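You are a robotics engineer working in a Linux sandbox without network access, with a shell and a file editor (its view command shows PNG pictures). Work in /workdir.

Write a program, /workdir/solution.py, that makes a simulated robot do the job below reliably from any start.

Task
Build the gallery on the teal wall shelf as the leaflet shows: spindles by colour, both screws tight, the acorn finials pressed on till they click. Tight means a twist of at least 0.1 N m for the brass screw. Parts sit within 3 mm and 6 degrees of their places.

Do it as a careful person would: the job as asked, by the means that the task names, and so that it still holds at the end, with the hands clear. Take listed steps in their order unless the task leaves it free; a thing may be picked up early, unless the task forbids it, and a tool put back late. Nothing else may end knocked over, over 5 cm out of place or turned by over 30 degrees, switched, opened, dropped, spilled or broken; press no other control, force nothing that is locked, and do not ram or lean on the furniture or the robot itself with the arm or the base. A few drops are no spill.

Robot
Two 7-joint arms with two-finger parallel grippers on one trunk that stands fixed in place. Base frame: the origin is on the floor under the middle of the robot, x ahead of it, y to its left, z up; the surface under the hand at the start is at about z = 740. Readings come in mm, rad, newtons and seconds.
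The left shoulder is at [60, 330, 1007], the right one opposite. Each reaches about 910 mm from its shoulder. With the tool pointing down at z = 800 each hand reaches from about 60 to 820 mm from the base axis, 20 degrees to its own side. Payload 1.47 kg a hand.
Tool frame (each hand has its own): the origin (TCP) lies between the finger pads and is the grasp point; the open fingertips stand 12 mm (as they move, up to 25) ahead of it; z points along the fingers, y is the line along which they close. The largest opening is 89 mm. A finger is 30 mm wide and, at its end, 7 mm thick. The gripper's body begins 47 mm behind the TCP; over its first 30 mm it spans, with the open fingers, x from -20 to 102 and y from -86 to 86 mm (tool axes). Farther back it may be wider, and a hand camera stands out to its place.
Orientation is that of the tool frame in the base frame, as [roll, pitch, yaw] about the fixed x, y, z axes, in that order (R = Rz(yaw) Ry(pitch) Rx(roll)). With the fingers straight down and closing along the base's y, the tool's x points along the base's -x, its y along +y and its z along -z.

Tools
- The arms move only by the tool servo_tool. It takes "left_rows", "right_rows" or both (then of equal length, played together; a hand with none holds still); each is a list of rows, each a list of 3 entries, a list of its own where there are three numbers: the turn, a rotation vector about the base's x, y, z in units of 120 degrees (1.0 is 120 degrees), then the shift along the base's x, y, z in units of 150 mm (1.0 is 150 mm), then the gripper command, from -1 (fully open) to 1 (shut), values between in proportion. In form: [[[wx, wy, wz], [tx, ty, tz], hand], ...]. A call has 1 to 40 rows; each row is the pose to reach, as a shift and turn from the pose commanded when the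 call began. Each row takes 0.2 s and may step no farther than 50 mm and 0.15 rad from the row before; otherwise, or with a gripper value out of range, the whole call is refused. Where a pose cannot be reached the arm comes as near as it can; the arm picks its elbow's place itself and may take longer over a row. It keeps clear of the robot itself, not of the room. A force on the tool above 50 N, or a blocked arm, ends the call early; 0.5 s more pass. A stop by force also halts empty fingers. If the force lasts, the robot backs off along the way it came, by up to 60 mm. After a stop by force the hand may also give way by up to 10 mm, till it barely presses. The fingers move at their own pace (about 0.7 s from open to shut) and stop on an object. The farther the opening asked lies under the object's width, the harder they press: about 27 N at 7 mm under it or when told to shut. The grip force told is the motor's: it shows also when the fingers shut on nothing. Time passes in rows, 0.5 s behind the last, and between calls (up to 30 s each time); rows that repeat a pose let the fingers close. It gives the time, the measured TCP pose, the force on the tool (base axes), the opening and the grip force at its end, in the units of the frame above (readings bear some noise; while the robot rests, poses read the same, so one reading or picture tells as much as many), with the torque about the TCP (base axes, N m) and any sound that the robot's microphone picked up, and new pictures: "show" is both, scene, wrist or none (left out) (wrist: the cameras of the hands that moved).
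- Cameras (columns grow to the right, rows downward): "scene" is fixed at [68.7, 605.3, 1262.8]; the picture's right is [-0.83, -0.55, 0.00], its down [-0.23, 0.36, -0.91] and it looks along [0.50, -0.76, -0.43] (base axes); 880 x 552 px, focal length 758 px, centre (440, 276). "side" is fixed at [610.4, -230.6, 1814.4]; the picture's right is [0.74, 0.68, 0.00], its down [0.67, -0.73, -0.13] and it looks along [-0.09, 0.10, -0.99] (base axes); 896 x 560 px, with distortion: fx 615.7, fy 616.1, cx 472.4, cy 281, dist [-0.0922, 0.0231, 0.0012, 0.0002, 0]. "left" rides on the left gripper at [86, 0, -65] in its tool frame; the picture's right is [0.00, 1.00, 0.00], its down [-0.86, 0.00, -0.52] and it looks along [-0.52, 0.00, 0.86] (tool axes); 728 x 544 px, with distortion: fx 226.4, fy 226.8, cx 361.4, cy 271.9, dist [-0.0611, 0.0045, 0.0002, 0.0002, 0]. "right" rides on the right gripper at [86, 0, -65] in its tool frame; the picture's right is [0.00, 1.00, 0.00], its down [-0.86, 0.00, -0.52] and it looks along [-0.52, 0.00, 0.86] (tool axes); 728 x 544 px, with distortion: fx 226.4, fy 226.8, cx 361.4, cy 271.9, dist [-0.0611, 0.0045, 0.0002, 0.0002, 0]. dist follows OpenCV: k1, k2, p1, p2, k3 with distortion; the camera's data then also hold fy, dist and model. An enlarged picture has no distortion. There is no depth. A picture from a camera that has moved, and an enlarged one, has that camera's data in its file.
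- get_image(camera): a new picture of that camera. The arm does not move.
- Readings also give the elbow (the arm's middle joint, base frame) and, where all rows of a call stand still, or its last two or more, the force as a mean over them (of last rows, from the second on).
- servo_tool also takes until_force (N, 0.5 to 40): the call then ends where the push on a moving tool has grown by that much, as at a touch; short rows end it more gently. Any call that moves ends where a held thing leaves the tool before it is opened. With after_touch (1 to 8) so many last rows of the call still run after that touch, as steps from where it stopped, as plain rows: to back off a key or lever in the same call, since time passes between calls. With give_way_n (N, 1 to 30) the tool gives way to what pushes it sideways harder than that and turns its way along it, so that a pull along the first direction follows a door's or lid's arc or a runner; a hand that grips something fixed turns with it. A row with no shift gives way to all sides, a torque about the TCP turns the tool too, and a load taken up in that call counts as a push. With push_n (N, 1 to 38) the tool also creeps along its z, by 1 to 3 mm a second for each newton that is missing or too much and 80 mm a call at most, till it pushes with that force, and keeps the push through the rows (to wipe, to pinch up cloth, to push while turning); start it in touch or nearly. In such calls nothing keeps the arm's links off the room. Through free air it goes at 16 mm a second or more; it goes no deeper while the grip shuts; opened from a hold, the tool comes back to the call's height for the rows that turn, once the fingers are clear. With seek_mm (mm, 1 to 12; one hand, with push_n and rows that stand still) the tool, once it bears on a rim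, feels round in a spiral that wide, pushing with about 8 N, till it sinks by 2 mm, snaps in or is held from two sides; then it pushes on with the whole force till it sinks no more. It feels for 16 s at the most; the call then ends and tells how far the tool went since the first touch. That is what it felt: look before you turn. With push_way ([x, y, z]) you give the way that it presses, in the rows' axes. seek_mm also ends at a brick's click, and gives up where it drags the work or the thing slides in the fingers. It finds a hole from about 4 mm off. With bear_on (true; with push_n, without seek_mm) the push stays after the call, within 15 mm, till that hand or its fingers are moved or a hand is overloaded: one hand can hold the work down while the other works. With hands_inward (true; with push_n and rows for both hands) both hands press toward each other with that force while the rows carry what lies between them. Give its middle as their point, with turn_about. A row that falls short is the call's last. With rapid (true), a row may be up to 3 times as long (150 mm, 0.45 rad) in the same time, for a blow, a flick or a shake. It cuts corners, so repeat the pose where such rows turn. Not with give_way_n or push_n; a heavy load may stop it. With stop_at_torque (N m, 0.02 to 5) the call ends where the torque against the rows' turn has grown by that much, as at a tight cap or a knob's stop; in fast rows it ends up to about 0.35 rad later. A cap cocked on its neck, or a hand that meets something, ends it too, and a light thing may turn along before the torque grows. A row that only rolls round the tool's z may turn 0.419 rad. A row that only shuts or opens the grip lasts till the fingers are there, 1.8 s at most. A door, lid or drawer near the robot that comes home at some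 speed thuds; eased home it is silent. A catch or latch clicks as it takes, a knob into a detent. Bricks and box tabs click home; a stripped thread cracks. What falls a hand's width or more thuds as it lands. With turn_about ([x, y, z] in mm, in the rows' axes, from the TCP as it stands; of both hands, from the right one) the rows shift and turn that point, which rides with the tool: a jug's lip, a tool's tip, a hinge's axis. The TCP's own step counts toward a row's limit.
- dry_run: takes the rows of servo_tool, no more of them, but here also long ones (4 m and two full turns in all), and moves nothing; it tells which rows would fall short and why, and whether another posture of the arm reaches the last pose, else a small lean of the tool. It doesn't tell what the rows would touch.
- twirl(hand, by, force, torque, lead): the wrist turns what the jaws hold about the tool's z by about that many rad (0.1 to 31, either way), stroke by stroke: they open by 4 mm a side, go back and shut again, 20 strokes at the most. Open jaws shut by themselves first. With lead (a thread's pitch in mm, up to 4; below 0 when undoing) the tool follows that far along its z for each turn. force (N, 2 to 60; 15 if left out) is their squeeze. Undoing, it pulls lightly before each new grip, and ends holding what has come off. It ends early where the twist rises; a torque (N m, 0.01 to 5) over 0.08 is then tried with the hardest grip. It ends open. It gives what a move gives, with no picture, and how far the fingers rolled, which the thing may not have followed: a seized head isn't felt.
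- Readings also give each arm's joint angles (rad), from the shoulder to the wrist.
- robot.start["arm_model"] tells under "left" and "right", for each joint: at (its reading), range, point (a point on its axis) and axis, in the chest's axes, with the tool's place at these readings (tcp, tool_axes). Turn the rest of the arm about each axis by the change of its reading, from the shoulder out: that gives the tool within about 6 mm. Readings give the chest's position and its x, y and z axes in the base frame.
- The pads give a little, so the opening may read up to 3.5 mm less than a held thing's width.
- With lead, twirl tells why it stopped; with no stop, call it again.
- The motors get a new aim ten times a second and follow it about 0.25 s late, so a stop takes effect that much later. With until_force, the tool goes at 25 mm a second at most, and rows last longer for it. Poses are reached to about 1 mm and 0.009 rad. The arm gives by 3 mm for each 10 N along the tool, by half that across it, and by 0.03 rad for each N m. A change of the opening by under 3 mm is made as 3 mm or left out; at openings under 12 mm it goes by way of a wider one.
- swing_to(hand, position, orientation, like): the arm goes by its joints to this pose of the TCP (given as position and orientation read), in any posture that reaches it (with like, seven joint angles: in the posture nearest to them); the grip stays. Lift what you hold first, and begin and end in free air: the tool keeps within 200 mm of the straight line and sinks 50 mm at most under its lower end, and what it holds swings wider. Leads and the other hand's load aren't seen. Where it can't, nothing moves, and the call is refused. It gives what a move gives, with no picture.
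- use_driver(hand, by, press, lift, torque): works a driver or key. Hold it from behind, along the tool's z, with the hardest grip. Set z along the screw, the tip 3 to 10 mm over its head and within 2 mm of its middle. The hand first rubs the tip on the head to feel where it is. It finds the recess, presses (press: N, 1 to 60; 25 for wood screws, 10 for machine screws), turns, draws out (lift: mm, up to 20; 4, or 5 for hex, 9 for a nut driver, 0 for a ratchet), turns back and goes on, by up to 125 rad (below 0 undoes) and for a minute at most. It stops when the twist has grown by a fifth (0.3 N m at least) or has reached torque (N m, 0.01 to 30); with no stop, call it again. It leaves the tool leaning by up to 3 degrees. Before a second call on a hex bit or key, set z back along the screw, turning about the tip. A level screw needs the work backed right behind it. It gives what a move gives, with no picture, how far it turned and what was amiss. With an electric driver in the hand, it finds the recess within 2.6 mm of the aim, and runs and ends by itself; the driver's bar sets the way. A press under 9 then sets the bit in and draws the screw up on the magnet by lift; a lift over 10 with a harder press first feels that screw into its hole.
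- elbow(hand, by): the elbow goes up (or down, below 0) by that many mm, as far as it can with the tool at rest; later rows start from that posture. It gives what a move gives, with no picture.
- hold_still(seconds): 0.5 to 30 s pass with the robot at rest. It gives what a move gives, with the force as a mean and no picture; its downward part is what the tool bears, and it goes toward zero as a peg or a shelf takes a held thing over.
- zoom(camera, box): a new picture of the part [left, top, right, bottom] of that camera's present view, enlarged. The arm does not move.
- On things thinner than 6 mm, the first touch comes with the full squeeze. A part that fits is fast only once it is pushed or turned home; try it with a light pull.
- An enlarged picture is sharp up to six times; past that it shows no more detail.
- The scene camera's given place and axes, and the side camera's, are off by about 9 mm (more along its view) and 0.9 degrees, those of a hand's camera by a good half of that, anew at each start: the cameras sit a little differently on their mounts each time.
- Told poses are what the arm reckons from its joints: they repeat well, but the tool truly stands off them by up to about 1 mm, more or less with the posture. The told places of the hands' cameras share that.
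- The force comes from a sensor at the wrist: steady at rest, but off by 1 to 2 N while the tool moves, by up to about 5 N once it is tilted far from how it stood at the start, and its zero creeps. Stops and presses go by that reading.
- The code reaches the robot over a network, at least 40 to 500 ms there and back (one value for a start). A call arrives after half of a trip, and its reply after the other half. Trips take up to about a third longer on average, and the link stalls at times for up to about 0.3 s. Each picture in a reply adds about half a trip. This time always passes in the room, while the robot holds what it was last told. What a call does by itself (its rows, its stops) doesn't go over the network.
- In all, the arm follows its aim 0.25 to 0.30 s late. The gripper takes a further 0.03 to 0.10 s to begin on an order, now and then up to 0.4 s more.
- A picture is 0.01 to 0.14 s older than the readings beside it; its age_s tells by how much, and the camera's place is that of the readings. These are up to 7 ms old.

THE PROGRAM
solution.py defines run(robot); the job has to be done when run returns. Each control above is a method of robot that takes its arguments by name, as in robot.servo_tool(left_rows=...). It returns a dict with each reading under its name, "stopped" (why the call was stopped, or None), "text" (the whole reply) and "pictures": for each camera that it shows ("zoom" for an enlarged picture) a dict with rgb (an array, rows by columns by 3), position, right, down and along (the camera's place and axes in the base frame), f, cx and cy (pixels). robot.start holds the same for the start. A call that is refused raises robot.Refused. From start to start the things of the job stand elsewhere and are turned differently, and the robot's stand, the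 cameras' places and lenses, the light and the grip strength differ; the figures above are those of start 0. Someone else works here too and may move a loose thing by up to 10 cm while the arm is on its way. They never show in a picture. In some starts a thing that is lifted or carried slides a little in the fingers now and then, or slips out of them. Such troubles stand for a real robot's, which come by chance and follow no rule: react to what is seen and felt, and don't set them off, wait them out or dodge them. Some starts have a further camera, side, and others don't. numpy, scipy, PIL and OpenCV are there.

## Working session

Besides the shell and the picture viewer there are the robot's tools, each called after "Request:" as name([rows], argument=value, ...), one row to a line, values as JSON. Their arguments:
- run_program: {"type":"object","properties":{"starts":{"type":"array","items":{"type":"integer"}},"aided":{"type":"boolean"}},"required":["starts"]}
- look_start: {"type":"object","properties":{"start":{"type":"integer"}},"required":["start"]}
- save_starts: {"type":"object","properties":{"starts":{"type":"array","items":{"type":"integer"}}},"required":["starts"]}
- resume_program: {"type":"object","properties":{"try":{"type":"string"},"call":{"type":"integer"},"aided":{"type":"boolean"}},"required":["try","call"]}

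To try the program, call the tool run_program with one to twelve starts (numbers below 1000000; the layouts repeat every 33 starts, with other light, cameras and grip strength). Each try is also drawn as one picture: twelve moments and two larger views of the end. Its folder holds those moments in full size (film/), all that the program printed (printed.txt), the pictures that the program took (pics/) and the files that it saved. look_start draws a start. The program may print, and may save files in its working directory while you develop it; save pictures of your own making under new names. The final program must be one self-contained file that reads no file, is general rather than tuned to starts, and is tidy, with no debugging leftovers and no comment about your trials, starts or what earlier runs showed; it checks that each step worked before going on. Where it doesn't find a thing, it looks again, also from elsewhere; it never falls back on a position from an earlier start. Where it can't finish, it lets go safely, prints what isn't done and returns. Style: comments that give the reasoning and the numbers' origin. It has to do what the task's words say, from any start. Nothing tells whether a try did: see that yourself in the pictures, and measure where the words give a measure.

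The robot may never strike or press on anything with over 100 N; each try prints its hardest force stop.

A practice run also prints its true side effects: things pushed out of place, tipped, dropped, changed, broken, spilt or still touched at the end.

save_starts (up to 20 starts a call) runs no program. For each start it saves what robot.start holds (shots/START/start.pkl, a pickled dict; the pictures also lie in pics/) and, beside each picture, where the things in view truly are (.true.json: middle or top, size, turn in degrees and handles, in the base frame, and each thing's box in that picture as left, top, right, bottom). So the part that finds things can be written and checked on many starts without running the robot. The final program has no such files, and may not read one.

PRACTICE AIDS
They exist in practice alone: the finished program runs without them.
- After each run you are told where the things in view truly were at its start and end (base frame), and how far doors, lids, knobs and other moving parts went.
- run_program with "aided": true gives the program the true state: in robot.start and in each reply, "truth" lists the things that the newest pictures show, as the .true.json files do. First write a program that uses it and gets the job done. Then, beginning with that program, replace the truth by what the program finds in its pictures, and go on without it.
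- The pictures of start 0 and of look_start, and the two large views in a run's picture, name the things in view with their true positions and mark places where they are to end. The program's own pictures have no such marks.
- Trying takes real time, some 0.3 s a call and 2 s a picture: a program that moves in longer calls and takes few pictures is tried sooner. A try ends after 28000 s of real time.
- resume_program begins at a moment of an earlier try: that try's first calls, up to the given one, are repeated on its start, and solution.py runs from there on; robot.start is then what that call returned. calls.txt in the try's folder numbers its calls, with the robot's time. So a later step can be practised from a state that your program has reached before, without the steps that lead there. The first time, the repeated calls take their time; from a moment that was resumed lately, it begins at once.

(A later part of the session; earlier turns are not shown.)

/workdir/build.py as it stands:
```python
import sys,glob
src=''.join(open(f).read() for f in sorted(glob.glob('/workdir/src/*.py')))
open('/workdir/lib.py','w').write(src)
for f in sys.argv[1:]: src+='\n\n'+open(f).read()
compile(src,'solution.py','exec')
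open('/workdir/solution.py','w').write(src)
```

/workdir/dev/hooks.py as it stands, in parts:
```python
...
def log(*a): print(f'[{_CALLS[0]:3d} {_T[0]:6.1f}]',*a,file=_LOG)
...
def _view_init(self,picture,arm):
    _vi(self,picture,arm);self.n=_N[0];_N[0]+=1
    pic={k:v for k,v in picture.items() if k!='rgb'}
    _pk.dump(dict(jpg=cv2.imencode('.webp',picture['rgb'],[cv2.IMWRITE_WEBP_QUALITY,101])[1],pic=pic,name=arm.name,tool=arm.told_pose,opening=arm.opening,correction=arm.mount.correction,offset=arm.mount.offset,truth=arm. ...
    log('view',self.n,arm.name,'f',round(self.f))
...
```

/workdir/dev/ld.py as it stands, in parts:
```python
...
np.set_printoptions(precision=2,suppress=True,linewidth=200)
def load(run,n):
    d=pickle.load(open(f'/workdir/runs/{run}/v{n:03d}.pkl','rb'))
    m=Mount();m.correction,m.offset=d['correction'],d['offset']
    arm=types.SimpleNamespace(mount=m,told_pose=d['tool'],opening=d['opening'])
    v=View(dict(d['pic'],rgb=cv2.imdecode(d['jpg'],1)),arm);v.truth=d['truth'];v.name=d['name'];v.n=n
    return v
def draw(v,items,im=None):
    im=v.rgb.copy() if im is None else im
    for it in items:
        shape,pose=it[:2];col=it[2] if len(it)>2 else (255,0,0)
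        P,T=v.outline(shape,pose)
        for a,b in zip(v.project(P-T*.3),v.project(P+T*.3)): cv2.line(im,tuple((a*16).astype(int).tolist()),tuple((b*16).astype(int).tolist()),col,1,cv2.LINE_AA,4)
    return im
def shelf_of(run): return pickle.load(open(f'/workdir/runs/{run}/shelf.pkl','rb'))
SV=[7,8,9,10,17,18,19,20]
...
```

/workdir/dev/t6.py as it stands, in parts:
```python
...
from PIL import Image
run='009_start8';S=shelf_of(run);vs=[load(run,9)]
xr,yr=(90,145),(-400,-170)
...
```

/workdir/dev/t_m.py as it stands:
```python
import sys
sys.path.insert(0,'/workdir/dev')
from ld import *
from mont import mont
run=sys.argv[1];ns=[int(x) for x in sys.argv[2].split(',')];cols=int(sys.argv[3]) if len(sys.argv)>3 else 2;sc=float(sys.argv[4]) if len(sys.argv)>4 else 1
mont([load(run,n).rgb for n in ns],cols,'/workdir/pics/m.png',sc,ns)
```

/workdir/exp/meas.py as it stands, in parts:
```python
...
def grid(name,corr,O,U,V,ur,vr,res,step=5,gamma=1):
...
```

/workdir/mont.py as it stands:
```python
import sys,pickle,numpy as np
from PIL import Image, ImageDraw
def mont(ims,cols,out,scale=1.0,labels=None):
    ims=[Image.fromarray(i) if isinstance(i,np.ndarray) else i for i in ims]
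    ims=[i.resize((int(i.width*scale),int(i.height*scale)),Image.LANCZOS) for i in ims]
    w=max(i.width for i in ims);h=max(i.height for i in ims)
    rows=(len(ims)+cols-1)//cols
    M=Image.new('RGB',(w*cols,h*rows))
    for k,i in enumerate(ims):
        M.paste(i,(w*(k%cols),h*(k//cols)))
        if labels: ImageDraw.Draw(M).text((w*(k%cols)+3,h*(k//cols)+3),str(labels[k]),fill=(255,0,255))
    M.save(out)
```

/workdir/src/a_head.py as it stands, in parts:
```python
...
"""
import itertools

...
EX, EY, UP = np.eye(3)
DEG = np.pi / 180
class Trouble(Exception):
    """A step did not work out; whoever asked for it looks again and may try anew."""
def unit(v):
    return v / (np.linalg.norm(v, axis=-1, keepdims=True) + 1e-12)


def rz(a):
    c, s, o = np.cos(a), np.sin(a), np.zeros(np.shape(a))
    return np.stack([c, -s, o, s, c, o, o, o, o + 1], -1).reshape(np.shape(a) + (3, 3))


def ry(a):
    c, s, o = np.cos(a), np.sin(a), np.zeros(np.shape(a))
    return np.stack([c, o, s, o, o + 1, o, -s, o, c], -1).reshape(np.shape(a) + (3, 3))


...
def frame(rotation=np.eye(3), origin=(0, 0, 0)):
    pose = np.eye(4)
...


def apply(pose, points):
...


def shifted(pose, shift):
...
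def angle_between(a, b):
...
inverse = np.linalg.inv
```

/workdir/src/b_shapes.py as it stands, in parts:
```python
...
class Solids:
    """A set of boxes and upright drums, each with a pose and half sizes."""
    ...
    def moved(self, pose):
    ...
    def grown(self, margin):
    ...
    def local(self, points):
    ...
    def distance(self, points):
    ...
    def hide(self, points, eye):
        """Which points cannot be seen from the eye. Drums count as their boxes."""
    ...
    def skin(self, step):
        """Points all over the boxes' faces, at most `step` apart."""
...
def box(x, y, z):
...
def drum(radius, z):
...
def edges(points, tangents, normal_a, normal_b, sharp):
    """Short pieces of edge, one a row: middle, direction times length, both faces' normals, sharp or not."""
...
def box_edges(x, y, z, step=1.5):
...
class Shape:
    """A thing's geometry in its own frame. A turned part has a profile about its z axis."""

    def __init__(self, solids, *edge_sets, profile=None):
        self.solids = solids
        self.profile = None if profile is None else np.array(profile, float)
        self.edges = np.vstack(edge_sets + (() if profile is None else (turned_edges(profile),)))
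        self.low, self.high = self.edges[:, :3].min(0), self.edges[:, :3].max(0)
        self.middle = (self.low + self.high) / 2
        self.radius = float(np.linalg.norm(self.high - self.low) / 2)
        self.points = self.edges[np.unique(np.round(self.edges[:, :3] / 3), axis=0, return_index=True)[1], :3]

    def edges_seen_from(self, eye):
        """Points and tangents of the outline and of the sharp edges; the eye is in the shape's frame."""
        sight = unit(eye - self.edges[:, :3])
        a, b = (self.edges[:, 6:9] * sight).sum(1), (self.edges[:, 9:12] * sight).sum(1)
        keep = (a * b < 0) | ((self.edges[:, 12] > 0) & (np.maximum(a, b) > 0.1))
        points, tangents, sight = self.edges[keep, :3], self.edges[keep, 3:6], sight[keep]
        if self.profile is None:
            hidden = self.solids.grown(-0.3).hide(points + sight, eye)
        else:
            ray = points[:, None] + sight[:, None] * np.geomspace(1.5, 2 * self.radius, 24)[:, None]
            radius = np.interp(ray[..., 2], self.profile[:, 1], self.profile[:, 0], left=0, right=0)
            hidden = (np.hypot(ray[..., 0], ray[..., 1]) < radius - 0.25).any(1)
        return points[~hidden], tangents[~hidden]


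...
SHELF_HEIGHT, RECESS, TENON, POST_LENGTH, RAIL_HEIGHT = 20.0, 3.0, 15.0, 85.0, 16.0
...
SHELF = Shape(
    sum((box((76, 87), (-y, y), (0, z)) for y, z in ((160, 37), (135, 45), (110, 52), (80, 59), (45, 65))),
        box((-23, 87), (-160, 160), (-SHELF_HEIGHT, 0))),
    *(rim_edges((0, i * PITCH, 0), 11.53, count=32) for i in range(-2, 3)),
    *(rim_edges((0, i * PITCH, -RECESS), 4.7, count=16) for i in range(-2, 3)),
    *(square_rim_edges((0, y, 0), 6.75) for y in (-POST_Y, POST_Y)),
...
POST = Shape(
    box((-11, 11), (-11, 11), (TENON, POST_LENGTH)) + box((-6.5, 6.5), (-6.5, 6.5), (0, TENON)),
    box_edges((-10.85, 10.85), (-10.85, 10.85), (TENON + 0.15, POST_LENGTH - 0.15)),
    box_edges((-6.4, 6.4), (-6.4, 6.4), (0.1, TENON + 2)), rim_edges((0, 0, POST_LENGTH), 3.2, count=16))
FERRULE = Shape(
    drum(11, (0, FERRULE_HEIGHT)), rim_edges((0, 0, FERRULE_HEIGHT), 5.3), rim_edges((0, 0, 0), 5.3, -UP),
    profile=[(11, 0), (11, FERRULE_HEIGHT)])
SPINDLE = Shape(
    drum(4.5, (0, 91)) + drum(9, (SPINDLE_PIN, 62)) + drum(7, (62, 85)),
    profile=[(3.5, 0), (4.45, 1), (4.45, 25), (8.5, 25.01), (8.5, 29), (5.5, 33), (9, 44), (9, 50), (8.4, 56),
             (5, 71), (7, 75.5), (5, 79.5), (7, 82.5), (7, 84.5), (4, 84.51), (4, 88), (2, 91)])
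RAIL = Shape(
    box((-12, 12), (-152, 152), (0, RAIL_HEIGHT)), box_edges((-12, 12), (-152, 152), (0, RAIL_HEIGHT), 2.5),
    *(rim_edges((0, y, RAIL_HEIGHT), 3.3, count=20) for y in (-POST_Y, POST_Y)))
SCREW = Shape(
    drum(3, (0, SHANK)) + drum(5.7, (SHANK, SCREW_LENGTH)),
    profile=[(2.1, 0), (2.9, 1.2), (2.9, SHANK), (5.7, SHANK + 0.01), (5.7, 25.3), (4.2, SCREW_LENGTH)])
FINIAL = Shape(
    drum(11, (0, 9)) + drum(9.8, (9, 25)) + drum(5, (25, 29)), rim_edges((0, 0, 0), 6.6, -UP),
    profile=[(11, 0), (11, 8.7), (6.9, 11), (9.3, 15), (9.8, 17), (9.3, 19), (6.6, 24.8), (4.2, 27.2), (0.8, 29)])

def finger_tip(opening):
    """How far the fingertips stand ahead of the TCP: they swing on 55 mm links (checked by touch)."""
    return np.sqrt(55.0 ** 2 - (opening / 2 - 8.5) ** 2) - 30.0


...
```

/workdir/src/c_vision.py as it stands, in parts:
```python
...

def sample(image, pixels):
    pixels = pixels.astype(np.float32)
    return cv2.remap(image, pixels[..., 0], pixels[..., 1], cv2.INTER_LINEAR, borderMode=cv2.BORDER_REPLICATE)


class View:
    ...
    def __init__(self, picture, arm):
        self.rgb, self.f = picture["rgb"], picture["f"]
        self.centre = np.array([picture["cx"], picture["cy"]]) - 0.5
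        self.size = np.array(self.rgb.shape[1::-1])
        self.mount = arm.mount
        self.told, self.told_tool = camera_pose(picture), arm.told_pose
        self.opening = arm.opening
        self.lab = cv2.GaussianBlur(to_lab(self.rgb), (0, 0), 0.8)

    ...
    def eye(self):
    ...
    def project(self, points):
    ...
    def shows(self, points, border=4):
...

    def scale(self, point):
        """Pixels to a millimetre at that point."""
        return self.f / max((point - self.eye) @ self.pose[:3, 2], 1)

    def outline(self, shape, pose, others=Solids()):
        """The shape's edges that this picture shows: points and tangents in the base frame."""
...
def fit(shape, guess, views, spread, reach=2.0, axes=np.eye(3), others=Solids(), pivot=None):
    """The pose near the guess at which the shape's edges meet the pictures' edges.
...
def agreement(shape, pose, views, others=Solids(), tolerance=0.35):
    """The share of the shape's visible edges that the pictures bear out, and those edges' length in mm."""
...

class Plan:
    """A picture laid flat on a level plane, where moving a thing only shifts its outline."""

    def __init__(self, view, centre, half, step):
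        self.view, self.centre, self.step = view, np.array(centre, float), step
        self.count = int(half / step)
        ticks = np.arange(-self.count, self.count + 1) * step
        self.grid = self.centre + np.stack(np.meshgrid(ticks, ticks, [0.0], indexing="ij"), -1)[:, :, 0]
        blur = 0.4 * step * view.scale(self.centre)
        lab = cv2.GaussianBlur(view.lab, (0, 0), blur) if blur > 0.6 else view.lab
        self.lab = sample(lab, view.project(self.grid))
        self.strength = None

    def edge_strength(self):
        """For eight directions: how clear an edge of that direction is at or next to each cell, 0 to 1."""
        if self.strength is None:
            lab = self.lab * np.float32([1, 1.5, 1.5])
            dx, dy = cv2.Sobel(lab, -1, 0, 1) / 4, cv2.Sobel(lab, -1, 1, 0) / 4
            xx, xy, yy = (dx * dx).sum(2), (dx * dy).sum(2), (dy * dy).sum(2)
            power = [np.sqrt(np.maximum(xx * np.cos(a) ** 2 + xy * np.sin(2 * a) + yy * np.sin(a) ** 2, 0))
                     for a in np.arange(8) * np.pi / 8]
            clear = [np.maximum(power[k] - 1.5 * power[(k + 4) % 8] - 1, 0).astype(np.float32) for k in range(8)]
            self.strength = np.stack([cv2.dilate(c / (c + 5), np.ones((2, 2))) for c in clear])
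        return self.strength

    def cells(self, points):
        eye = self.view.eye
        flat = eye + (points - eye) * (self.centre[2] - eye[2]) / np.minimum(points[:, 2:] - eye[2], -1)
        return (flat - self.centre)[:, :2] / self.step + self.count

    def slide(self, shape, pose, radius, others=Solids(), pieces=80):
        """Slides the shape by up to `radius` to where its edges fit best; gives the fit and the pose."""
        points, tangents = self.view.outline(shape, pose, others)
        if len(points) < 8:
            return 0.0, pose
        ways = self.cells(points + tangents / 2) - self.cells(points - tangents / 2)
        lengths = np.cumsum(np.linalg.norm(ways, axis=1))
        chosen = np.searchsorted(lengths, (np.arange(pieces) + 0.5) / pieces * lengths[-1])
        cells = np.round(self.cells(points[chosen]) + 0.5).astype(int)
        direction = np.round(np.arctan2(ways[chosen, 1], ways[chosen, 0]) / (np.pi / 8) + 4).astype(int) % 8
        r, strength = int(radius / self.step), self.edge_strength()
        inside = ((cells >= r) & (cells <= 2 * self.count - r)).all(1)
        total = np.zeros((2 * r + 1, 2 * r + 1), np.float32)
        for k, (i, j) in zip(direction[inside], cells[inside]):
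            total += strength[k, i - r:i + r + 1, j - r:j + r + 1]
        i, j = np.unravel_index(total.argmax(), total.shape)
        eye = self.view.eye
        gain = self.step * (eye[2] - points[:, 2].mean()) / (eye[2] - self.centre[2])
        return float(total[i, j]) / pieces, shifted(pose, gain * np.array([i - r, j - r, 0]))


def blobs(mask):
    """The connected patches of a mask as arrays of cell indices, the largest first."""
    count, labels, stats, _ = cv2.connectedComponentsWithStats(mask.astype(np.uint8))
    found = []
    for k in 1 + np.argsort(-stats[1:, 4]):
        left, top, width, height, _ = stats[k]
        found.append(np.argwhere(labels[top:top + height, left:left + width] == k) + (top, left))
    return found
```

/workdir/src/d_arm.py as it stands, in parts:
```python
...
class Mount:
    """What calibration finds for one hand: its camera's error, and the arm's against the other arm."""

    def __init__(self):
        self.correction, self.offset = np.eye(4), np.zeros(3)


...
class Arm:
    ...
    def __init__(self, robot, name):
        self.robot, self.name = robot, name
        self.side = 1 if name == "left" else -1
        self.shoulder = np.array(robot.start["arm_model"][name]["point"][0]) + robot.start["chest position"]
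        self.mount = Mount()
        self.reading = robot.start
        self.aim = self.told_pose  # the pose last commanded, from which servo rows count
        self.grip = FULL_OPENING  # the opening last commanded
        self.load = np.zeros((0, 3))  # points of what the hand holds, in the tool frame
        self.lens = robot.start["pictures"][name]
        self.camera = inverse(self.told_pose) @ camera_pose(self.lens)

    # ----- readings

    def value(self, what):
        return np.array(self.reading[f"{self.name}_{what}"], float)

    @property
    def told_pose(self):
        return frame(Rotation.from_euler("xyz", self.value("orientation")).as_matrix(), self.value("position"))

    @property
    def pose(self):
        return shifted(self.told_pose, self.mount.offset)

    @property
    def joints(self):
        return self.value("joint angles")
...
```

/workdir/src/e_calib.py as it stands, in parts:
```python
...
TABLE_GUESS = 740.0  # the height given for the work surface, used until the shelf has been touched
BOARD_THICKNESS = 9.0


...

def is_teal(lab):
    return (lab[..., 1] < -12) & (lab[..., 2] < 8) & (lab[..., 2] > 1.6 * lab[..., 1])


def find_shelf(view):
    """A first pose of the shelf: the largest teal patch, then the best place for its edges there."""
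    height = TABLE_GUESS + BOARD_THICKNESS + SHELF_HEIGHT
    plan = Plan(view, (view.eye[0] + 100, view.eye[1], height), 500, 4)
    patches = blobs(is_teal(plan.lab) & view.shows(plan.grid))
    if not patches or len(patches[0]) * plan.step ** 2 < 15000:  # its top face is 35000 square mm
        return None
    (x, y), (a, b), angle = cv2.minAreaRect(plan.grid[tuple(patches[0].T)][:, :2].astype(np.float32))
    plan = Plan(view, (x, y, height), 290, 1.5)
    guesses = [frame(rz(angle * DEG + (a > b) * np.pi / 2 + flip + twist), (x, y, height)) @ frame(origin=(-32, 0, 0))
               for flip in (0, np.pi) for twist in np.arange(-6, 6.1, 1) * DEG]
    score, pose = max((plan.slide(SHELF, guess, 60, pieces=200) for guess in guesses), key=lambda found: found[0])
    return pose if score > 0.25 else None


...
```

View /workdir/pics/m.png

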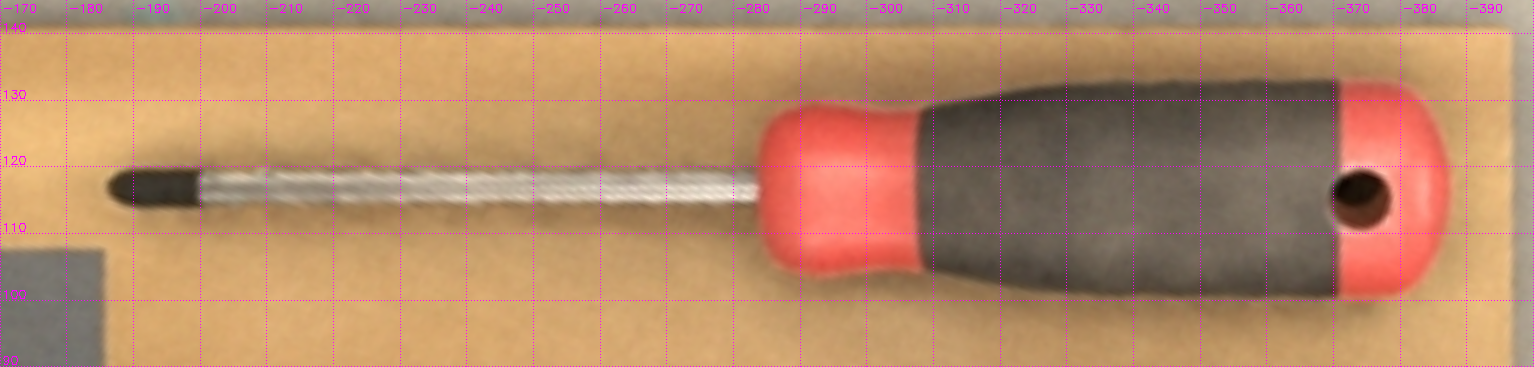

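```bash
cd /workdir
python3 - <<'E'
s=open('src/b_shapes.py').read()
s=s.replace("""        self.points = self.edges[np.unique(np.round(self.edges[:, :3] / 3), axis=0, return_index=True)[1], :3]
""","""        self.points = self.edges[np.unique(np.round(self.edges[:, :3] / 3), axis=0, return_index=True)[1], :3]
        if profile is None:
            self.core = Solids(solids.poses[:1], solids.halves[:1] - 3.5, solids.drums[:1]).skin(self.radius / 8)
        else:
            heights = np.linspace(self.low[2] + 2, self.high[2] - 2, 24)
            radii = 0.7 * np.interp(heights, self.profile[:, 1], self.profile[:, 0])
            self.core = rz(2.4 * np.arange(24))[:, :, 0] * radii[:, None] + heights[:, None] * UP
""")
s=s.replace('''"""A thing's geometry in its own frame. A turned part has a profile about its z axis."""''','''"""A thing's geometry in its own frame. A turned part has a profile about its z axis.

    `points` lie on its edges and surface, `core` well inside it, where its colour can be read.
    """''')
s=s.replace('''

def finger_tip''','''
DRIVER = Shape(
    drum(3, (0, 97)) + drum(16.5, (97, 201)),
    profile=[(1, 0), (2.7, 3), (2.7, 97), (10, 98), (12.7, 104), (12, 120), (16, 145), (16, 193), (8, 201)])
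LEAFLET = Shape(  # an A3 card that leans back by 30 degrees; here it stands upright, its face toward -x
    box((0, 8), (-210, 210), (0, 297)), box_edges((0, 0.1), (-210, 210), (0, 297), 6))

# The board with the blocks that are fixed on it: two spindle racks, the post rack and the screw block.
BOARD_THICKNESS = 9.0
BOARD_BOXES = [((-165, 165), (-400, 400), (0, 9)), ((-87.7, -51.7), (215, 375), (9, 35)),
               ((-17.7, 18.3), (245, 350), (9, 35)), ((60.3, 100.3), (240, 350), (9, 24)),
               ((22.3, 48.3), (-290, -210), (9, 24))]
BOARD = Shape(sum((box(*bounds) for bounds in BOARD_BOXES), Solids()), *(box_edges(*bounds, 6) for bounds in BOARD_BOXES))


def finger_tip''')
open('src/b_shapes.py','w').write(s)

s=open('src/c_vision.py').read()
s=s.replace('''def sample(image''','''def log_tone(rgb):
    """Logarithms of red over green, blue over green, and green. Shade leaves the first two as they are."""
    logs = np.log(rgb.astype(np.float32) + 4)
    return np.stack([logs[..., 0] - logs[..., 1], logs[..., 2] - logs[..., 1], logs[..., 1]], -1)


def white_balance(rgb):
    """Gains that make this picture grey on the whole, as the room, the table and the hand are."""
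    red, blue, _ = np.median(log_tone(rgb), (0, 1))
    gains = np.exp([-red, 0, -blue])
    return gains / gains.min()


def likeness(tone, colour):
    """How well tones fit a colour, from 0 to 1; the colour is a middle tone and its spread."""
    middle, spread = np.float32(colour)
    return np.exp(-(((tone - middle) / spread) ** 2).sum(-1))


def sample(image''')
s=s.replace('''        self.rgb, self.f = picture["rgb"], picture["f"]
''','''        self.rgb, self.f = np.minimum(picture["rgb"] * arm.mount.gains, 255).astype(np.uint8), picture["f"]
''')
s=s.replace('''    @property
    def pose(self):
        return shifted(self.told, self.mount.offset) @''','''    @functools.cached_property
    def tone(self):
        """The picture's log tones, with the lightness taken against that of the surroundings."""
        tone = log_tone(cv2.GaussianBlur(self.rgb, (0, 0), 1.0))
        tone[..., 2] -= cv2.blur(tone[..., 2], (121, 121))
        return tone

    @property
    def pose(self):
        return shifted(self.told, self.mount.offset) @''')
s=s.replace('''    def scale(self, point):''','''    def onto(self, pixels, height):
        """Where the rays through these pixels come down to that height."""
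        rays = np.c_[(pixels - self.centre) / self.f, np.ones(len(pixels))] @ self.pose[:3, :3].T
        return self.eye + rays * (height - self.eye[2]) / np.minimum(rays[:, 2:], -0.01)

    def scale(self, point):''')
a=s.index('class Plan:');b=s.index('def blobs')
s=s[:a]+'''class Plan:
    """Pictures laid flat on a level plane, where moving a thing only shifts its outline.

    One picture shows a whole thing as its camera sees it. Several agree only about what lies in the plane.
    """

    def __init__(self, views, centre, half, step):
        self.views, self.centre, self.step = views, np.array(centre, float), step
        self.eye = views[0].eye if len(views) == 1 else self.centre + 1e5 * UP
        self.count = int(half / step)
        ticks = np.arange(-self.count, self.count + 1) * step
        self.grid = self.centre + np.stack(np.meshgrid(ticks, ticks, [0.0], indexing="ij"), -1)[:, :, 0]
        self.shown = [view.shows(self.grid) for view in views]
        self.likenesses = {}

    def flat(self, view, image):
        blur = 0.4 * self.step * view.scale(self.centre)
        return sample(cv2.GaussianBlur(image, (0, 0), blur) if blur > 0.6 else image, view.project(self.grid))

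    @functools.cached_property
    def strength(self):
        """For eight directions: how clear an edge of that direction is at or next to each cell, 0 to 1."""
        best = np.zeros((8,) + self.grid.shape[:2], np.float32)
        for view, shown in zip(self.views, self.shown):
            lab = self.flat(view, view.lab) * np.float32([1, 1.5, 1.5])
            dx, dy = cv2.Sobel(lab, -1, 0, 1) / 4, cv2.Sobel(lab, -1, 1, 0) / 4
            xx, xy, yy = (dx * dx).sum(2), (dx * dy).sum(2), (dy * dy).sum(2)
            angle = np.float32(np.arange(8) * np.pi / 8)[:, None, None]
            power = np.sqrt(np.maximum(xx * np.cos(angle) ** 2 + xy * np.sin(2 * angle) + yy * np.sin(angle) ** 2, 0))
            best = np.maximum(best, (power - 1.5 * np.roll(power, 4, 0) - 1) * shown)
        return np.stack([cv2.dilate(clear / (clear + 5), np.ones((2, 2))) for clear in best])

    def likeness(self, colour):
        if colour not in self.likenesses:
            self.likenesses[colour] = np.max([likeness(self.flat(view, view.tone), colour) * shown
                                              for view, shown in zip(self.views, self.shown)], 0)
        return self.likenesses[colour]

    def cells(self, points):
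        flat = self.eye + (points - self.eye) * (self.centre[2] - self.eye[2]) / np.minimum(points[:, 2:] - self.eye[2], -1)
        return (flat - self.centre)[:, :2] / self.step + self.count

    def in_plane(self, points):
        return np.abs(points[:, 2] - self.centre[2]) < (np.inf if len(self.views) == 1 else 16)

    def gather(self, maps, cells, r):
        """The mean of the maps at their cells, for each shift of all the cells by up to r."""
        total = np.zeros((2 * r + 1, 2 * r + 1), np.float32)
        for values, (i, j) in zip(maps, np.round(cells).astype(int)):
            if r <= min(i, j) and max(i, j) <= 2 * self.count - r:
                total += values[i - r:i + r + 1, j - r:j + r + 1]
        return total / max(len(cells), 1)

    def slide(self, shape, pose, radius, colour=None, pieces=64):
        """Slides the shape by up to `radius` to where its edges and colour fit best; gives the fit and the pose."""
        points, tangents = shape.edges_seen_from(apply(inverse(pose), self.eye))
        points, tangents = apply(pose, points), tangents @ pose[:3, :3].T
        points, tangents = points[self.in_plane(points)], tangents[self.in_plane(points)]
        ways = self.cells(points + tangents / 2) - self.cells(points - tangents / 2)
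        lengths = np.cumsum(np.linalg.norm(ways, axis=1))
        chosen = np.searchsorted(lengths, (np.arange(pieces) + 0.5) / pieces * lengths[-1])
        directions = np.round(np.arctan2(ways[chosen, 1], ways[chosen, 0]) / (np.pi / 8) + 4).astype(int) % 8
        r = int(radius / self.step)
        total = self.gather([self.strength[k] for k in directions], self.cells(points[chosen]) + 0.5, r)
        if colour is not None:
            core = apply(pose, shape.core)
            core = core[self.in_plane(core)]
            total *= 0.2 + 0.8 * self.gather(itertools.repeat(self.likeness(colour)), self.cells(core), r)
        i, j = np.unravel_index(total.argmax(), total.shape)
        gain = self.step * (self.eye[2] - points[:, 2].mean()) / (self.eye[2] - self.centre[2])
        return float(total[i, j]), shifted(pose, gain * np.array([i - r, j - r, 0]))

    def search(self, shape, guesses, radius, colour=None, pieces=64):
        """Slides each guess; gives their fits and poses, the best first."""
        return sorted((self.slide(shape, guess, radius, colour, pieces) for guess in guesses), key=lambda found: -found[0])


'''+s[b:]
open('src/c_vision.py','w').write(s)

s=open('src/a_head.py').read()
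s=s.replace("import itertools","import functools\nimport itertools")
open('src/a_head.py','w').write(s)
s=open('src/d_arm.py').read()
s=s.replace('''    def __init__(self):
        self.correction, self.offset = np.eye(4), np.zeros(3)
''','''    def __init__(self, gains):
        self.correction, self.offset, self.gains = np.eye(4), np.zeros(3), gains
''')
s=s.replace('''"""What calibration finds for one hand: its camera's error, and the arm's against the other arm."""''','''"""One hand's calibration: its camera's error, the arm's against the other arm, and the colour gains."""''')
s=s.replace("        self.mount = Mount()\n","")
s=s.replace('''        self.reading = robot.start
''','''        self.lens = robot.start["pictures"][name]
        self.mount = Mount(white_balance(self.lens["rgb"]))
        self.reading = robot.start
''')
s=s.replace('''        self.lens = robot.start["pictures"][name]
        self.camera =''','''        self.camera =''')
open('src/d_arm.py','w').write(s)

s=open('src/e_calib.py').read()
s=s.replace("BOARD_THICKNESS = 9.0\n","TEAL = (-0.73, 0.07, 0.0), (0.25, 0.2, 1.5)\n")
a=s.index('def is_teal');b=s.index('def find_shelf')
s=s[:a]+s[b:]
s=s.replace("Plan(view,","Plan([view],").replace("blobs(is_teal(plan.lab) & view.shows(plan.grid))","blobs(plan.likeness(TEAL) > 0.2)")
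s=s.replace("max((plan.slide(SHELF, guess, 60, pieces=200) for guess in guesses), key=lambda found: found[0])","plan.search(SHELF, guesses, 60, pieces=200)[0]")
s=s.replace("""        plan = Plan([view], pivot, 270, 1.2)
        _, pose = max((plan.slide(SHELF, guess, 35, pieces=200) for guess in guesses), key=lambda slid: slid[0])
""","""        _, pose = Plan([view], pivot, 270, 1.2).search(SHELF, guesses, 35, pieces=200)[0]
""")
open('src/e_calib.py','w').write(s)

s=open('dev/hooks.py').read()
s=s.replace("offset=arm.mount.offset,","offset=arm.mount.offset,gains=arm.mount.gains,")
open('dev/hooks.py','w').write(s)
s=open('dev/ld.py').read()
s=s.replace("m=Mount();","m=Mount(d['gains'] if 'gains' in d else gains_of(int(run.split('start')[1]),d['name']));")
s=s.replace("def load(","@functools.lru_cache(None)\ndef gains_of(i,name): return white_balance(pickle.load(open(f'/workdir/shots/{i}/start.pkl','rb'))['pictures'][name]['rgb'])\ndef load(")
open('dev/ld.py','w').write(s)
E
cat > src/f_world.py <<'E'


# ---------------------------------------------------------------------------------------------
# What is where
# ---------------------------------------------------------------------------------------------

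class Kind:
    """A sort of thing: its shape, its colour, how many there are, and the tilts at which it can rest."""

    def __init__(self, name, shape, colour, count, tilts, yaws=360):
        self.name, self.shape, self.colour, self.count = name, shape, colour, count
        self.tilts = np.array(tilts) * DEG
        self.yaws = yaws * DEG  # after this turn it looks the same again when it stands

    def resting(self, tilt, yaw, place):
        """The pose with the thing's middle over the place and its lowest point at the place's height."""
        pose = frame(rz(yaw) @ ry(tilt))
        middle, lowest = apply(pose, self.shape.middle), apply(pose, self.shape.points)[:, 2].min()
        return shifted(pose, place - np.r_[middle[:2], lowest])


# Colours are log tones after the white balance, as a middle and a spread, read off the parts under
# many lights. The ferrule also rests aslant on the board's edge.
CREAM = (0.02, -0.14, 0.3), (0.08, 0.1, 0.4)
FERRULES = Kind("ferrule", FERRULE, ((0, 0.02, 0.4), (0.08, 0.11, 0.3)), 5, (0, 36, 90), yaws=1)
POSTS = Kind("post", POST, CREAM, 2, (0, 90), yaws=90)
FINIALS = Kind("finial", FINIAL, CREAM, 2, (0, 95), yaws=1)
SCREWS = Kind("screw", SCREW, ((0.28, -0.95, -0.3), (0.2, 0.5, 1.0)), 2, (0, 97), yaws=1)
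BLUE = Kind("blue spindle", SPINDLE, ((-0.12, 0.3, -0.9), (0.17, 0.2, 0.9)), 2, (0, 90), yaws=1)
ORANGE = Kind("orange spindle", SPINDLE, ((0.5, -0.35, 0), (0.17, 0.17, 0.8)), 2, (0, 90), yaws=1)
YELLOW = Kind("yellow spindle", SPINDLE, ((0.2, -0.92, 0.1), (0.13, 0.4, 0.7)), 1, (0, 90), yaws=1)
SMALL_KINDS = (POSTS, BLUE, ORANGE, YELLOW, FERRULES, FINIALS, SCREWS)
RAILS = Kind("rail", RAIL, ((0.28, -0.4, 0.1), (0.09, 0.14, 0.6)), 1, (0,), yaws=180)
DRIVERS = Kind("screwdriver", DRIVER, None, 1, (90,))
LEAFLETS = Kind("leaflet", LEAFLET, ((0, 0, 0.25), (0.12, 0.15, 0.2)), 1, (30,))
LONG_KINDS = (RAILS, DRIVERS, LEAFLETS)


class Thing:
    def __init__(self, kind, pose, merit=1.0):
        self.kind, self.shape, self.pose, self.merit = kind, kind.shape, pose, merit
        self.seat = None  # where it has been built in

    @property
    def middle(self):
        return apply(self.pose, self.shape.middle)

    @property
    def solids(self):
        return self.shape.solids.moved(self.pose)


class World:
    """The table, the board, the shelf and the things about them, as far as the pictures have shown them."""

    def __init__(self, shelf):
        self.shelf, self.board, self.things = shelf, None, []
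        self.board_top = shelf[2, 3] - SHELF_HEIGHT
        self.table = self.board_top - BOARD_THICKNESS

    @property
    def fixed(self):
        table = box((250, 1500), (-1500, 1500), (self.table - 200, self.table))
        return table + BOARD.solids.moved(self.board) + SHELF.solids.moved(self.shelf)

    def solids(self, *without):
        return sum((thing.solids for thing in self.things if thing not in without), self.fixed)

    def loose(self, kind):
        return [thing for thing in self.things if thing.kind is kind and thing.seat is None]

    def floors(self, point, radius):
        """The heights of the fixed surfaces that a thing of this radius could rest on there."""
        fixed = self.fixed
        beyond = (np.abs(fixed.local(point[None])[:, 0, :2]) - fixed.halves[:, :2]).max(1)
        tops = fixed.poses[:, 2, 3] + fixed.halves[:, 2]
        low = tops < self.shelf[2, 3] + 15  # nothing stays on the backboard
        # A spindle or a screw in its rack stands on the board, so only the board covers what is under it.
        covered = (np.arange(len(tops)) == 0) & (beyond[1] < -radius)
        return sorted(set(np.round(tops[(beyond < radius * (np.arange(len(tops)) < 2)) & low & ~covered], 1)))

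    def spread(self, thing, shift=4.0):
        """How far a first guess at a resting thing may be off. At the board's edge it may lean."""
        beyond = (np.abs(apply(inverse(self.board), thing.middle)[:2]) - BOARD.high[:2]).max()
        leaning = abs(beyond) < min(thing.shape.radius, 16) and thing.kind not in LONG_KINDS
        return (shift, shift, 3, 0.2, 0.2, 0.3) if leaning else (shift, shift, 0.4, 0.01, 0.01, 0.3)

    def find_board(self, views):
        centre = shifted(self.shelf, -SHELF_HEIGHT * UP)
        guesses = [centre @ frame(rz(yaw), (0, 0, -BOARD_THICKNESS)) for yaw in np.arange(-10, 10.1, 0.5) * DEG]
        _, pose = Plan(views, centre[:3, 3], 560, 3).search(BOARD, guesses, 100, pieces=200)[0]
        for reach in (5, 2):
            pose = fit(BOARD, pose, views, (5, 5, 0.01, 1e-4, 1e-4, 0.02), reach)
        if agreement(BOARD, pose, views, tolerance=1.5)[0] < 0.4:
            raise Trouble("the board was not seen")
        self.board = pose

    def judge(self, thing, views, reach=2.5):
        """Fits the thing to the views and rates it: the length of the edges that fit, less those that don't."""
        others = self.solids(thing).near(thing.middle, thing.shape.radius + 100)
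        pose = fit(thing.shape, thing.pose, views, self.spread(thing), reach, others=others)
        share, length = agreement(thing.shape, pose, views, others, tolerance=0.5)
        return pose, share, length, self.colour_fit(thing.kind, pose, views, others)

    @staticmethod
    def colour_fit(kind, pose, views, others):
        if kind.colour is None:
            return 1.0
        core, fits = apply(pose, kind.shape.core), []
        for view in views:
            shown = core[view.shows(core) & ~(view.hand + others).hide(core, view.eye)]
            if len(shown) > 3:
                fits.append(np.percentile(likeness(sample(view.tone, view.project(shown)[None])[0], kind.colour), 65))
        return max(fits, default=0.0)

    def seeds(self, view, kind):
        """Pixels about which the picture has a patch of this kind's colour."""
        scale = view.f / (view.eye[2] - self.board_top)
        patch = cv2.GaussianBlur(likeness(view.tone, kind.colour), (0, 0), 3 * scale)
        peaks = (patch >= cv2.dilate(patch, np.ones((int(20 * scale),) * 2))) & (patch > 0.22)
        return np.argwhere(peaks)[:, ::-1].astype(float)

    def identify(self, view, pixel, kinds):
        """The thing of one of these kinds that best explains the picture about that pixel, if any does."""
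        trials = []
        for kind in kinds:
            shape = kind.shape
            for tilt in kind.tilts:
                rise = apply(kind.resting(tilt, 0, np.zeros(3)), shape.middle)[2]
                floors = self.floors(view.onto(pixel[None], self.board_top + rise)[0], 0.7 * shape.radius)
                if abs(np.sin(2 * tilt)) > 0.5:  # aslant, so with its lower edge on the table
                    floors = floors[:1] if floors[:2] == [round(self.table, 1), round(self.board_top, 1)] else []
                for floor in floors:
                    centre = view.onto(pixel[None], floor + rise)[0]
                    radius = 0.6 * shape.radius + 5
                    plan = Plan([view], centre, radius + 1.3 * shape.radius, 0.8)
                    yaws = np.arange(0, kind.yaws if tilt == 0 else 2 * np.pi, 3.3 / min(shape.radius, 25))
                    guesses = [kind.resting(tilt, yaw, centre - rise * UP) for yaw in yaws]
                    score, pose = plan.search(shape, guesses, radius, kind.colour)[0]
                    trials.append((score, Thing(kind, pose)))
        best = None
        for score, thing in sorted(trials, key=lambda trial: -trial[0])[:4]:
            if score > 0.12:
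                thing.pose, share, length, colour = self.judge(thing, [view])
                thing.merit = (share - 0.45) * np.sqrt(length) * np.sqrt(colour)
                thing.debug = score, share, length, colour
                if share > 0.55 and colour > 0.15 and length > 25 and (best is None or thing.merit > best.merit):
                    best = thing
        return best

    def find_small(self, views):
        """Adds the small things that the views show and that are not known yet."""
        seeds = []
        for view, kind in itertools.product(views, SMALL_KINDS):
            pixels = self.seeds(view, kind)
            for pixel, point in zip(pixels, view.onto(pixels, self.board_top)):
                seeds.append((angle_between(view.eye - point, UP), view, pixel, point, kind))
        tried = []
        for _, view, pixel, point, kind in sorted(seeds, key=lambda seed: seed[0]):  # steep sights first
            known = sum((thing.solids.grown(3) for thing in self.things), view.hand)
            if known.hide(point[None] - 5 * unit(view.eye - point), view.eye)[0]:
                continue
            if any(other is view and np.linalg.norm(point - place) < 8 for other, place in tried):
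                continue
            tried.append((view, point))
            near = [seed[4] for seed in seeds if seed[1] is view and np.linalg.norm(seed[3] - point) < 12]
            kinds = [k for k in SMALL_KINDS if k in near or (k in PALE and set(near) & set(PALE))]
            thing = self.identify(view, pixel, kinds)
            if thing is not None and all(other.solids.distance(thing.middle[None])[0] > 3 for other in self.things):
                self.things.append(thing)

    def find_long(self, kind, views, centre, radius):
        """Looks for one of the long things anywhere within the radius of that place."""
        floor = self.table if kind is LEAFLETS else self.board_top
        place = np.r_[centre[:2], floor]
        plan = Plan(views, place + (0 if kind is LEAFLETS else 16) * UP, radius + kind.shape.radius, 2.5)
        yaws = np.arange(0, kind.yaws, 3.5 / kind.shape.radius)
        found = plan.search(kind.shape, [kind.resting(kind.tilts[0], yaw, place) for yaw in yaws], radius, kind.colour)
        best = None
        for score, pose in found[:3]:
            thing = Thing(kind, pose)
            thing.pose = self.judge(thing, views, 5)[0]
            thing.pose, share, length, colour = self.judge(thing, views)
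            thing.merit = share
            thing.debug = score, share, length, colour
            if best is None or thing.merit > best.merit:
                best = thing
        self.things.append(best)


PALE = (POSTS, FERRULES, FINIALS)
E
python3 build.py && cat > dev/t_det.py <<'E'
import sys,time
sys.path.insert(0,'/workdir/dev')
from ld import *
from mont import mont
NAMES={'china ferrule':'ferrule','square post':'post','brass screw':'screw','acorn finial':'finial','oak gallery rail':'rail'}
def report(w,truth,verbose=False):
    used=set();out=[]
    for t in truth:
        nm=NAMES.get(t['name'],t['name']);c=np.array(t['centre'])
        cand=sorted([x for x in w.things if np.linalg.norm(x.middle-c)<15],key=lambda x:np.linalg.norm(x.middle-c))
        if not cand: out.append(f'  MISS {nm} {c} tilt {t["tilt"]}');continue
        x=cand[0];used.add(id(x));tilt=np.degrees(np.arccos(x.pose[2,2]));dt=min(abs(tilt-t['tilt']),abs(180-tilt-t['tilt']))
        bad=x.kind.name!=nm or np.linalg.norm(x.middle-c)>5 or dt>8
        if bad or verbose or x.debug[1]<.7 or x.debug[3]<.3: out.append(f'  {"BAD " if bad else "ok  "} {nm} {c} tilt {t["tilt"]}: {x.kind.name} {x.middle-c} tilt {tilt:.0f} {np.array(x.debug)} m {x.merit:.1f}')
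    for x in w.things:
        if id(x) not in used: out.append(f'  extra {x.kind.name} {x.middle} tilt {np.degrees(np.arccos(x.pose[2,2])):.0f} {np.array(x.debug)} m {x.merit:.1f}')
    print('\n'.join(out))
if __name__=='__main__':
  for run in sys.argv[1:]:
    run=run if 'start' in run else '009_start'+run
    vs=[load(run,n) for n in SV];S=shelf_of(run);w=World(S);T=[time.time()]
    w.find_board(vs);T.append(time.time())
    for k in LONG_KINDS: w.find_long(k,vs,apply(S,(0,0,0)),400)
    T.append(time.time());w.find_small(vs);T.append(time.time())
    print(run,'board',(inverse(S)@w.board)[:3,3],'times',np.diff(T))
    report(w,vs[0].truth,len(sys.argv)==2)
    if len(sys.argv)==2: mont([draw(v,[(x.shape,x.pose) for x in w.things]+[(BOARD,w.board,(0,0,255))]) for v in vs],3,'pics/m.png',.9,SV)
E
python3 dev/t_det.py 0
```

```text
009_start0 board [-22.81   0.2  -29.  ] times [ 0.48  4.82 50.09]
  MISS ferrule [ 351. -122.  747.] tilt 0
  MISS blue spindle [465. 167. 796.] tilt 0
  ok   ferrule [ 458. -439.  756.] tilt 0: ferrule [-2.08 -0.72  0.11] tilt 0 [  0.63   0.81 135.34   0.68] m 3.4
  ok   orange spindle [535. 197. 796.] tilt 0: orange spindle [-2.46 -0.89 -1.41] tilt 0 [  0.34   0.76 187.22   0.84] m 3.9
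  ok   ferrule [ 513. -405.  756.] tilt 0: ferrule [-2.62 -0.51  0.1 ] tilt 0 [  0.58   0.79 147.34   0.69] m 3.4
  BAD  yellow spindle [465. 222. 796.] tilt 0: screw [-2.07 -6.11 -7.39] tilt 0 [ 0.27  0.67 46.06  0.65] m 1.2
  BAD  ferrule [ 380. -465.  756.] tilt 0: ferrule [-4.   -1.12 -2.25] tilt 15 [  0.4    0.8  124.95   0.64] m 3.1
  MISS orange spindle [465. 112. 796.] tilt 0
  ok   ferrule [ 360. -224.  752.] tilt 30: ferrule [-1.71 -1.81 -1.63] tilt 29 [  0.53   0.81 135.19   0.96] m 4.1
  ok   blue spindle [535. 142. 796.] tilt 0: blue spindle [-2.56 -1.28 -1.42] tilt 0 [  0.36   0.77 187.89   0.88] m 4.1
  ok   rail [ 440. -183.  757.] tilt 0: rail [-1.95 -1.07 -1.24] tilt 1 [   0.7     0.68 2231.33    0.82] m 0.7
  ok   post [539. 256. 791.] tilt 0: post [-1.89 -0.65  0.12] tilt 0 [  0.33   0.9  226.26   0.47] m 4.7
  ok   post [688.  76. 791.] tilt 0: post [-1.32 -2.5   1.88] tilt 1 [  0.62   0.87 269.65   0.93] m 6.6
  BAD  screw [ 609. -340.  753.] tilt 83: screw [-2.93 -3.14  2.89] tilt 97 [  0.42   0.57 104.29   0.76] m 1.1
  ok   finial [ 532. -553.  750.] tilt 95: finial [-2.23  0.26  0.46] tilt 95 [  0.33   0.78 142.14   0.33] m 2.3
  ok   screw [ 518. -449.  753.] tilt 83: screw [-2.9  -0.75  2.89] tilt 97 [ 0.49  0.81 84.25  0.88] m 3.1
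  extra screwdriver [ 670.19 -417.89  764.74] tilt 90 [  0.84   0.53 789.43   1.  ] m 0.5
  extra leaflet [413.5   10.07 868.79] tilt 30 [   0.71    0.25 1783.8     0.02] m 0.2
  extra ferrule [ 583.21 -512.04  760.1 ] tilt 90 [ 0.34  0.78 93.76  0.68] m 2.6
  extra ferrule [796.09 -76.56 751.12] tilt 90 [ 0.3   0.59 93.91  0.63] m 1.1
  extra screw [ 554.54 -350.22  755.9 ] tilt 97 [ 0.17  0.65 48.94  0.25] m 0.7
  extra screw [ 797.5  -120.75  746.89] tilt 97 [ 0.34  0.55 88.52  0.59] m 0.7
  extra screw [487.73 236.39 781.89] tilt 97 [ 0.14  0.6  99.7   0.29] m 0.8
  extra ferrule [260.58 167.16 751.1 ] tilt 90 [ 0.29  0.64 76.74  0.92] m 1.6
  extra screw [551.35 127.49 755.89] tilt 97 [ 0.14  0.59 40.92  0.24] m 0.4
  extra ferrule [ 244.37 -320.54  751.1 ] tilt 90 [  0.28   0.56 104.83   0.76] m 1.0
  extra ferrule [704.84 -18.37 751.33] tilt 81 [ 0.15  0.58 89.73  0.21] m 0.6
```

```bash
cd /workdir && sed -i 's/2, (0, 97), yaws=1/2, (0, 83), yaws=1/' src/f_world.py && python3 build.py && cat > dev/t7.py <<'E'
import sys,time
sys.path.insert(0,'/workdir/dev')
from ld import *
from mont import mont
run='009_start'+sys.argv[1]
vs=[load(run,n) for n in SV];S=shelf_of(run);w=World(S);ims=[]
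cols=[(255,0,0),(0,0,255),(255,128,0),(255,255,0),(0,255,0),None,(255,0,255)]
for v in vs:
    im=v.rgb.copy()
    for k,c in zip(SMALL_KINDS,cols):
        if c:
            for p in w.seeds(v,k): cv2.circle(im,tuple(p.astype(int).tolist()),4+SMALL_KINDS.index(k),c,1)
    ims.append(im)
mont(ims,4,'pics/m.png',.68,SV)
E
python3 dev/t7.py 0
```

```text
(no output)
```

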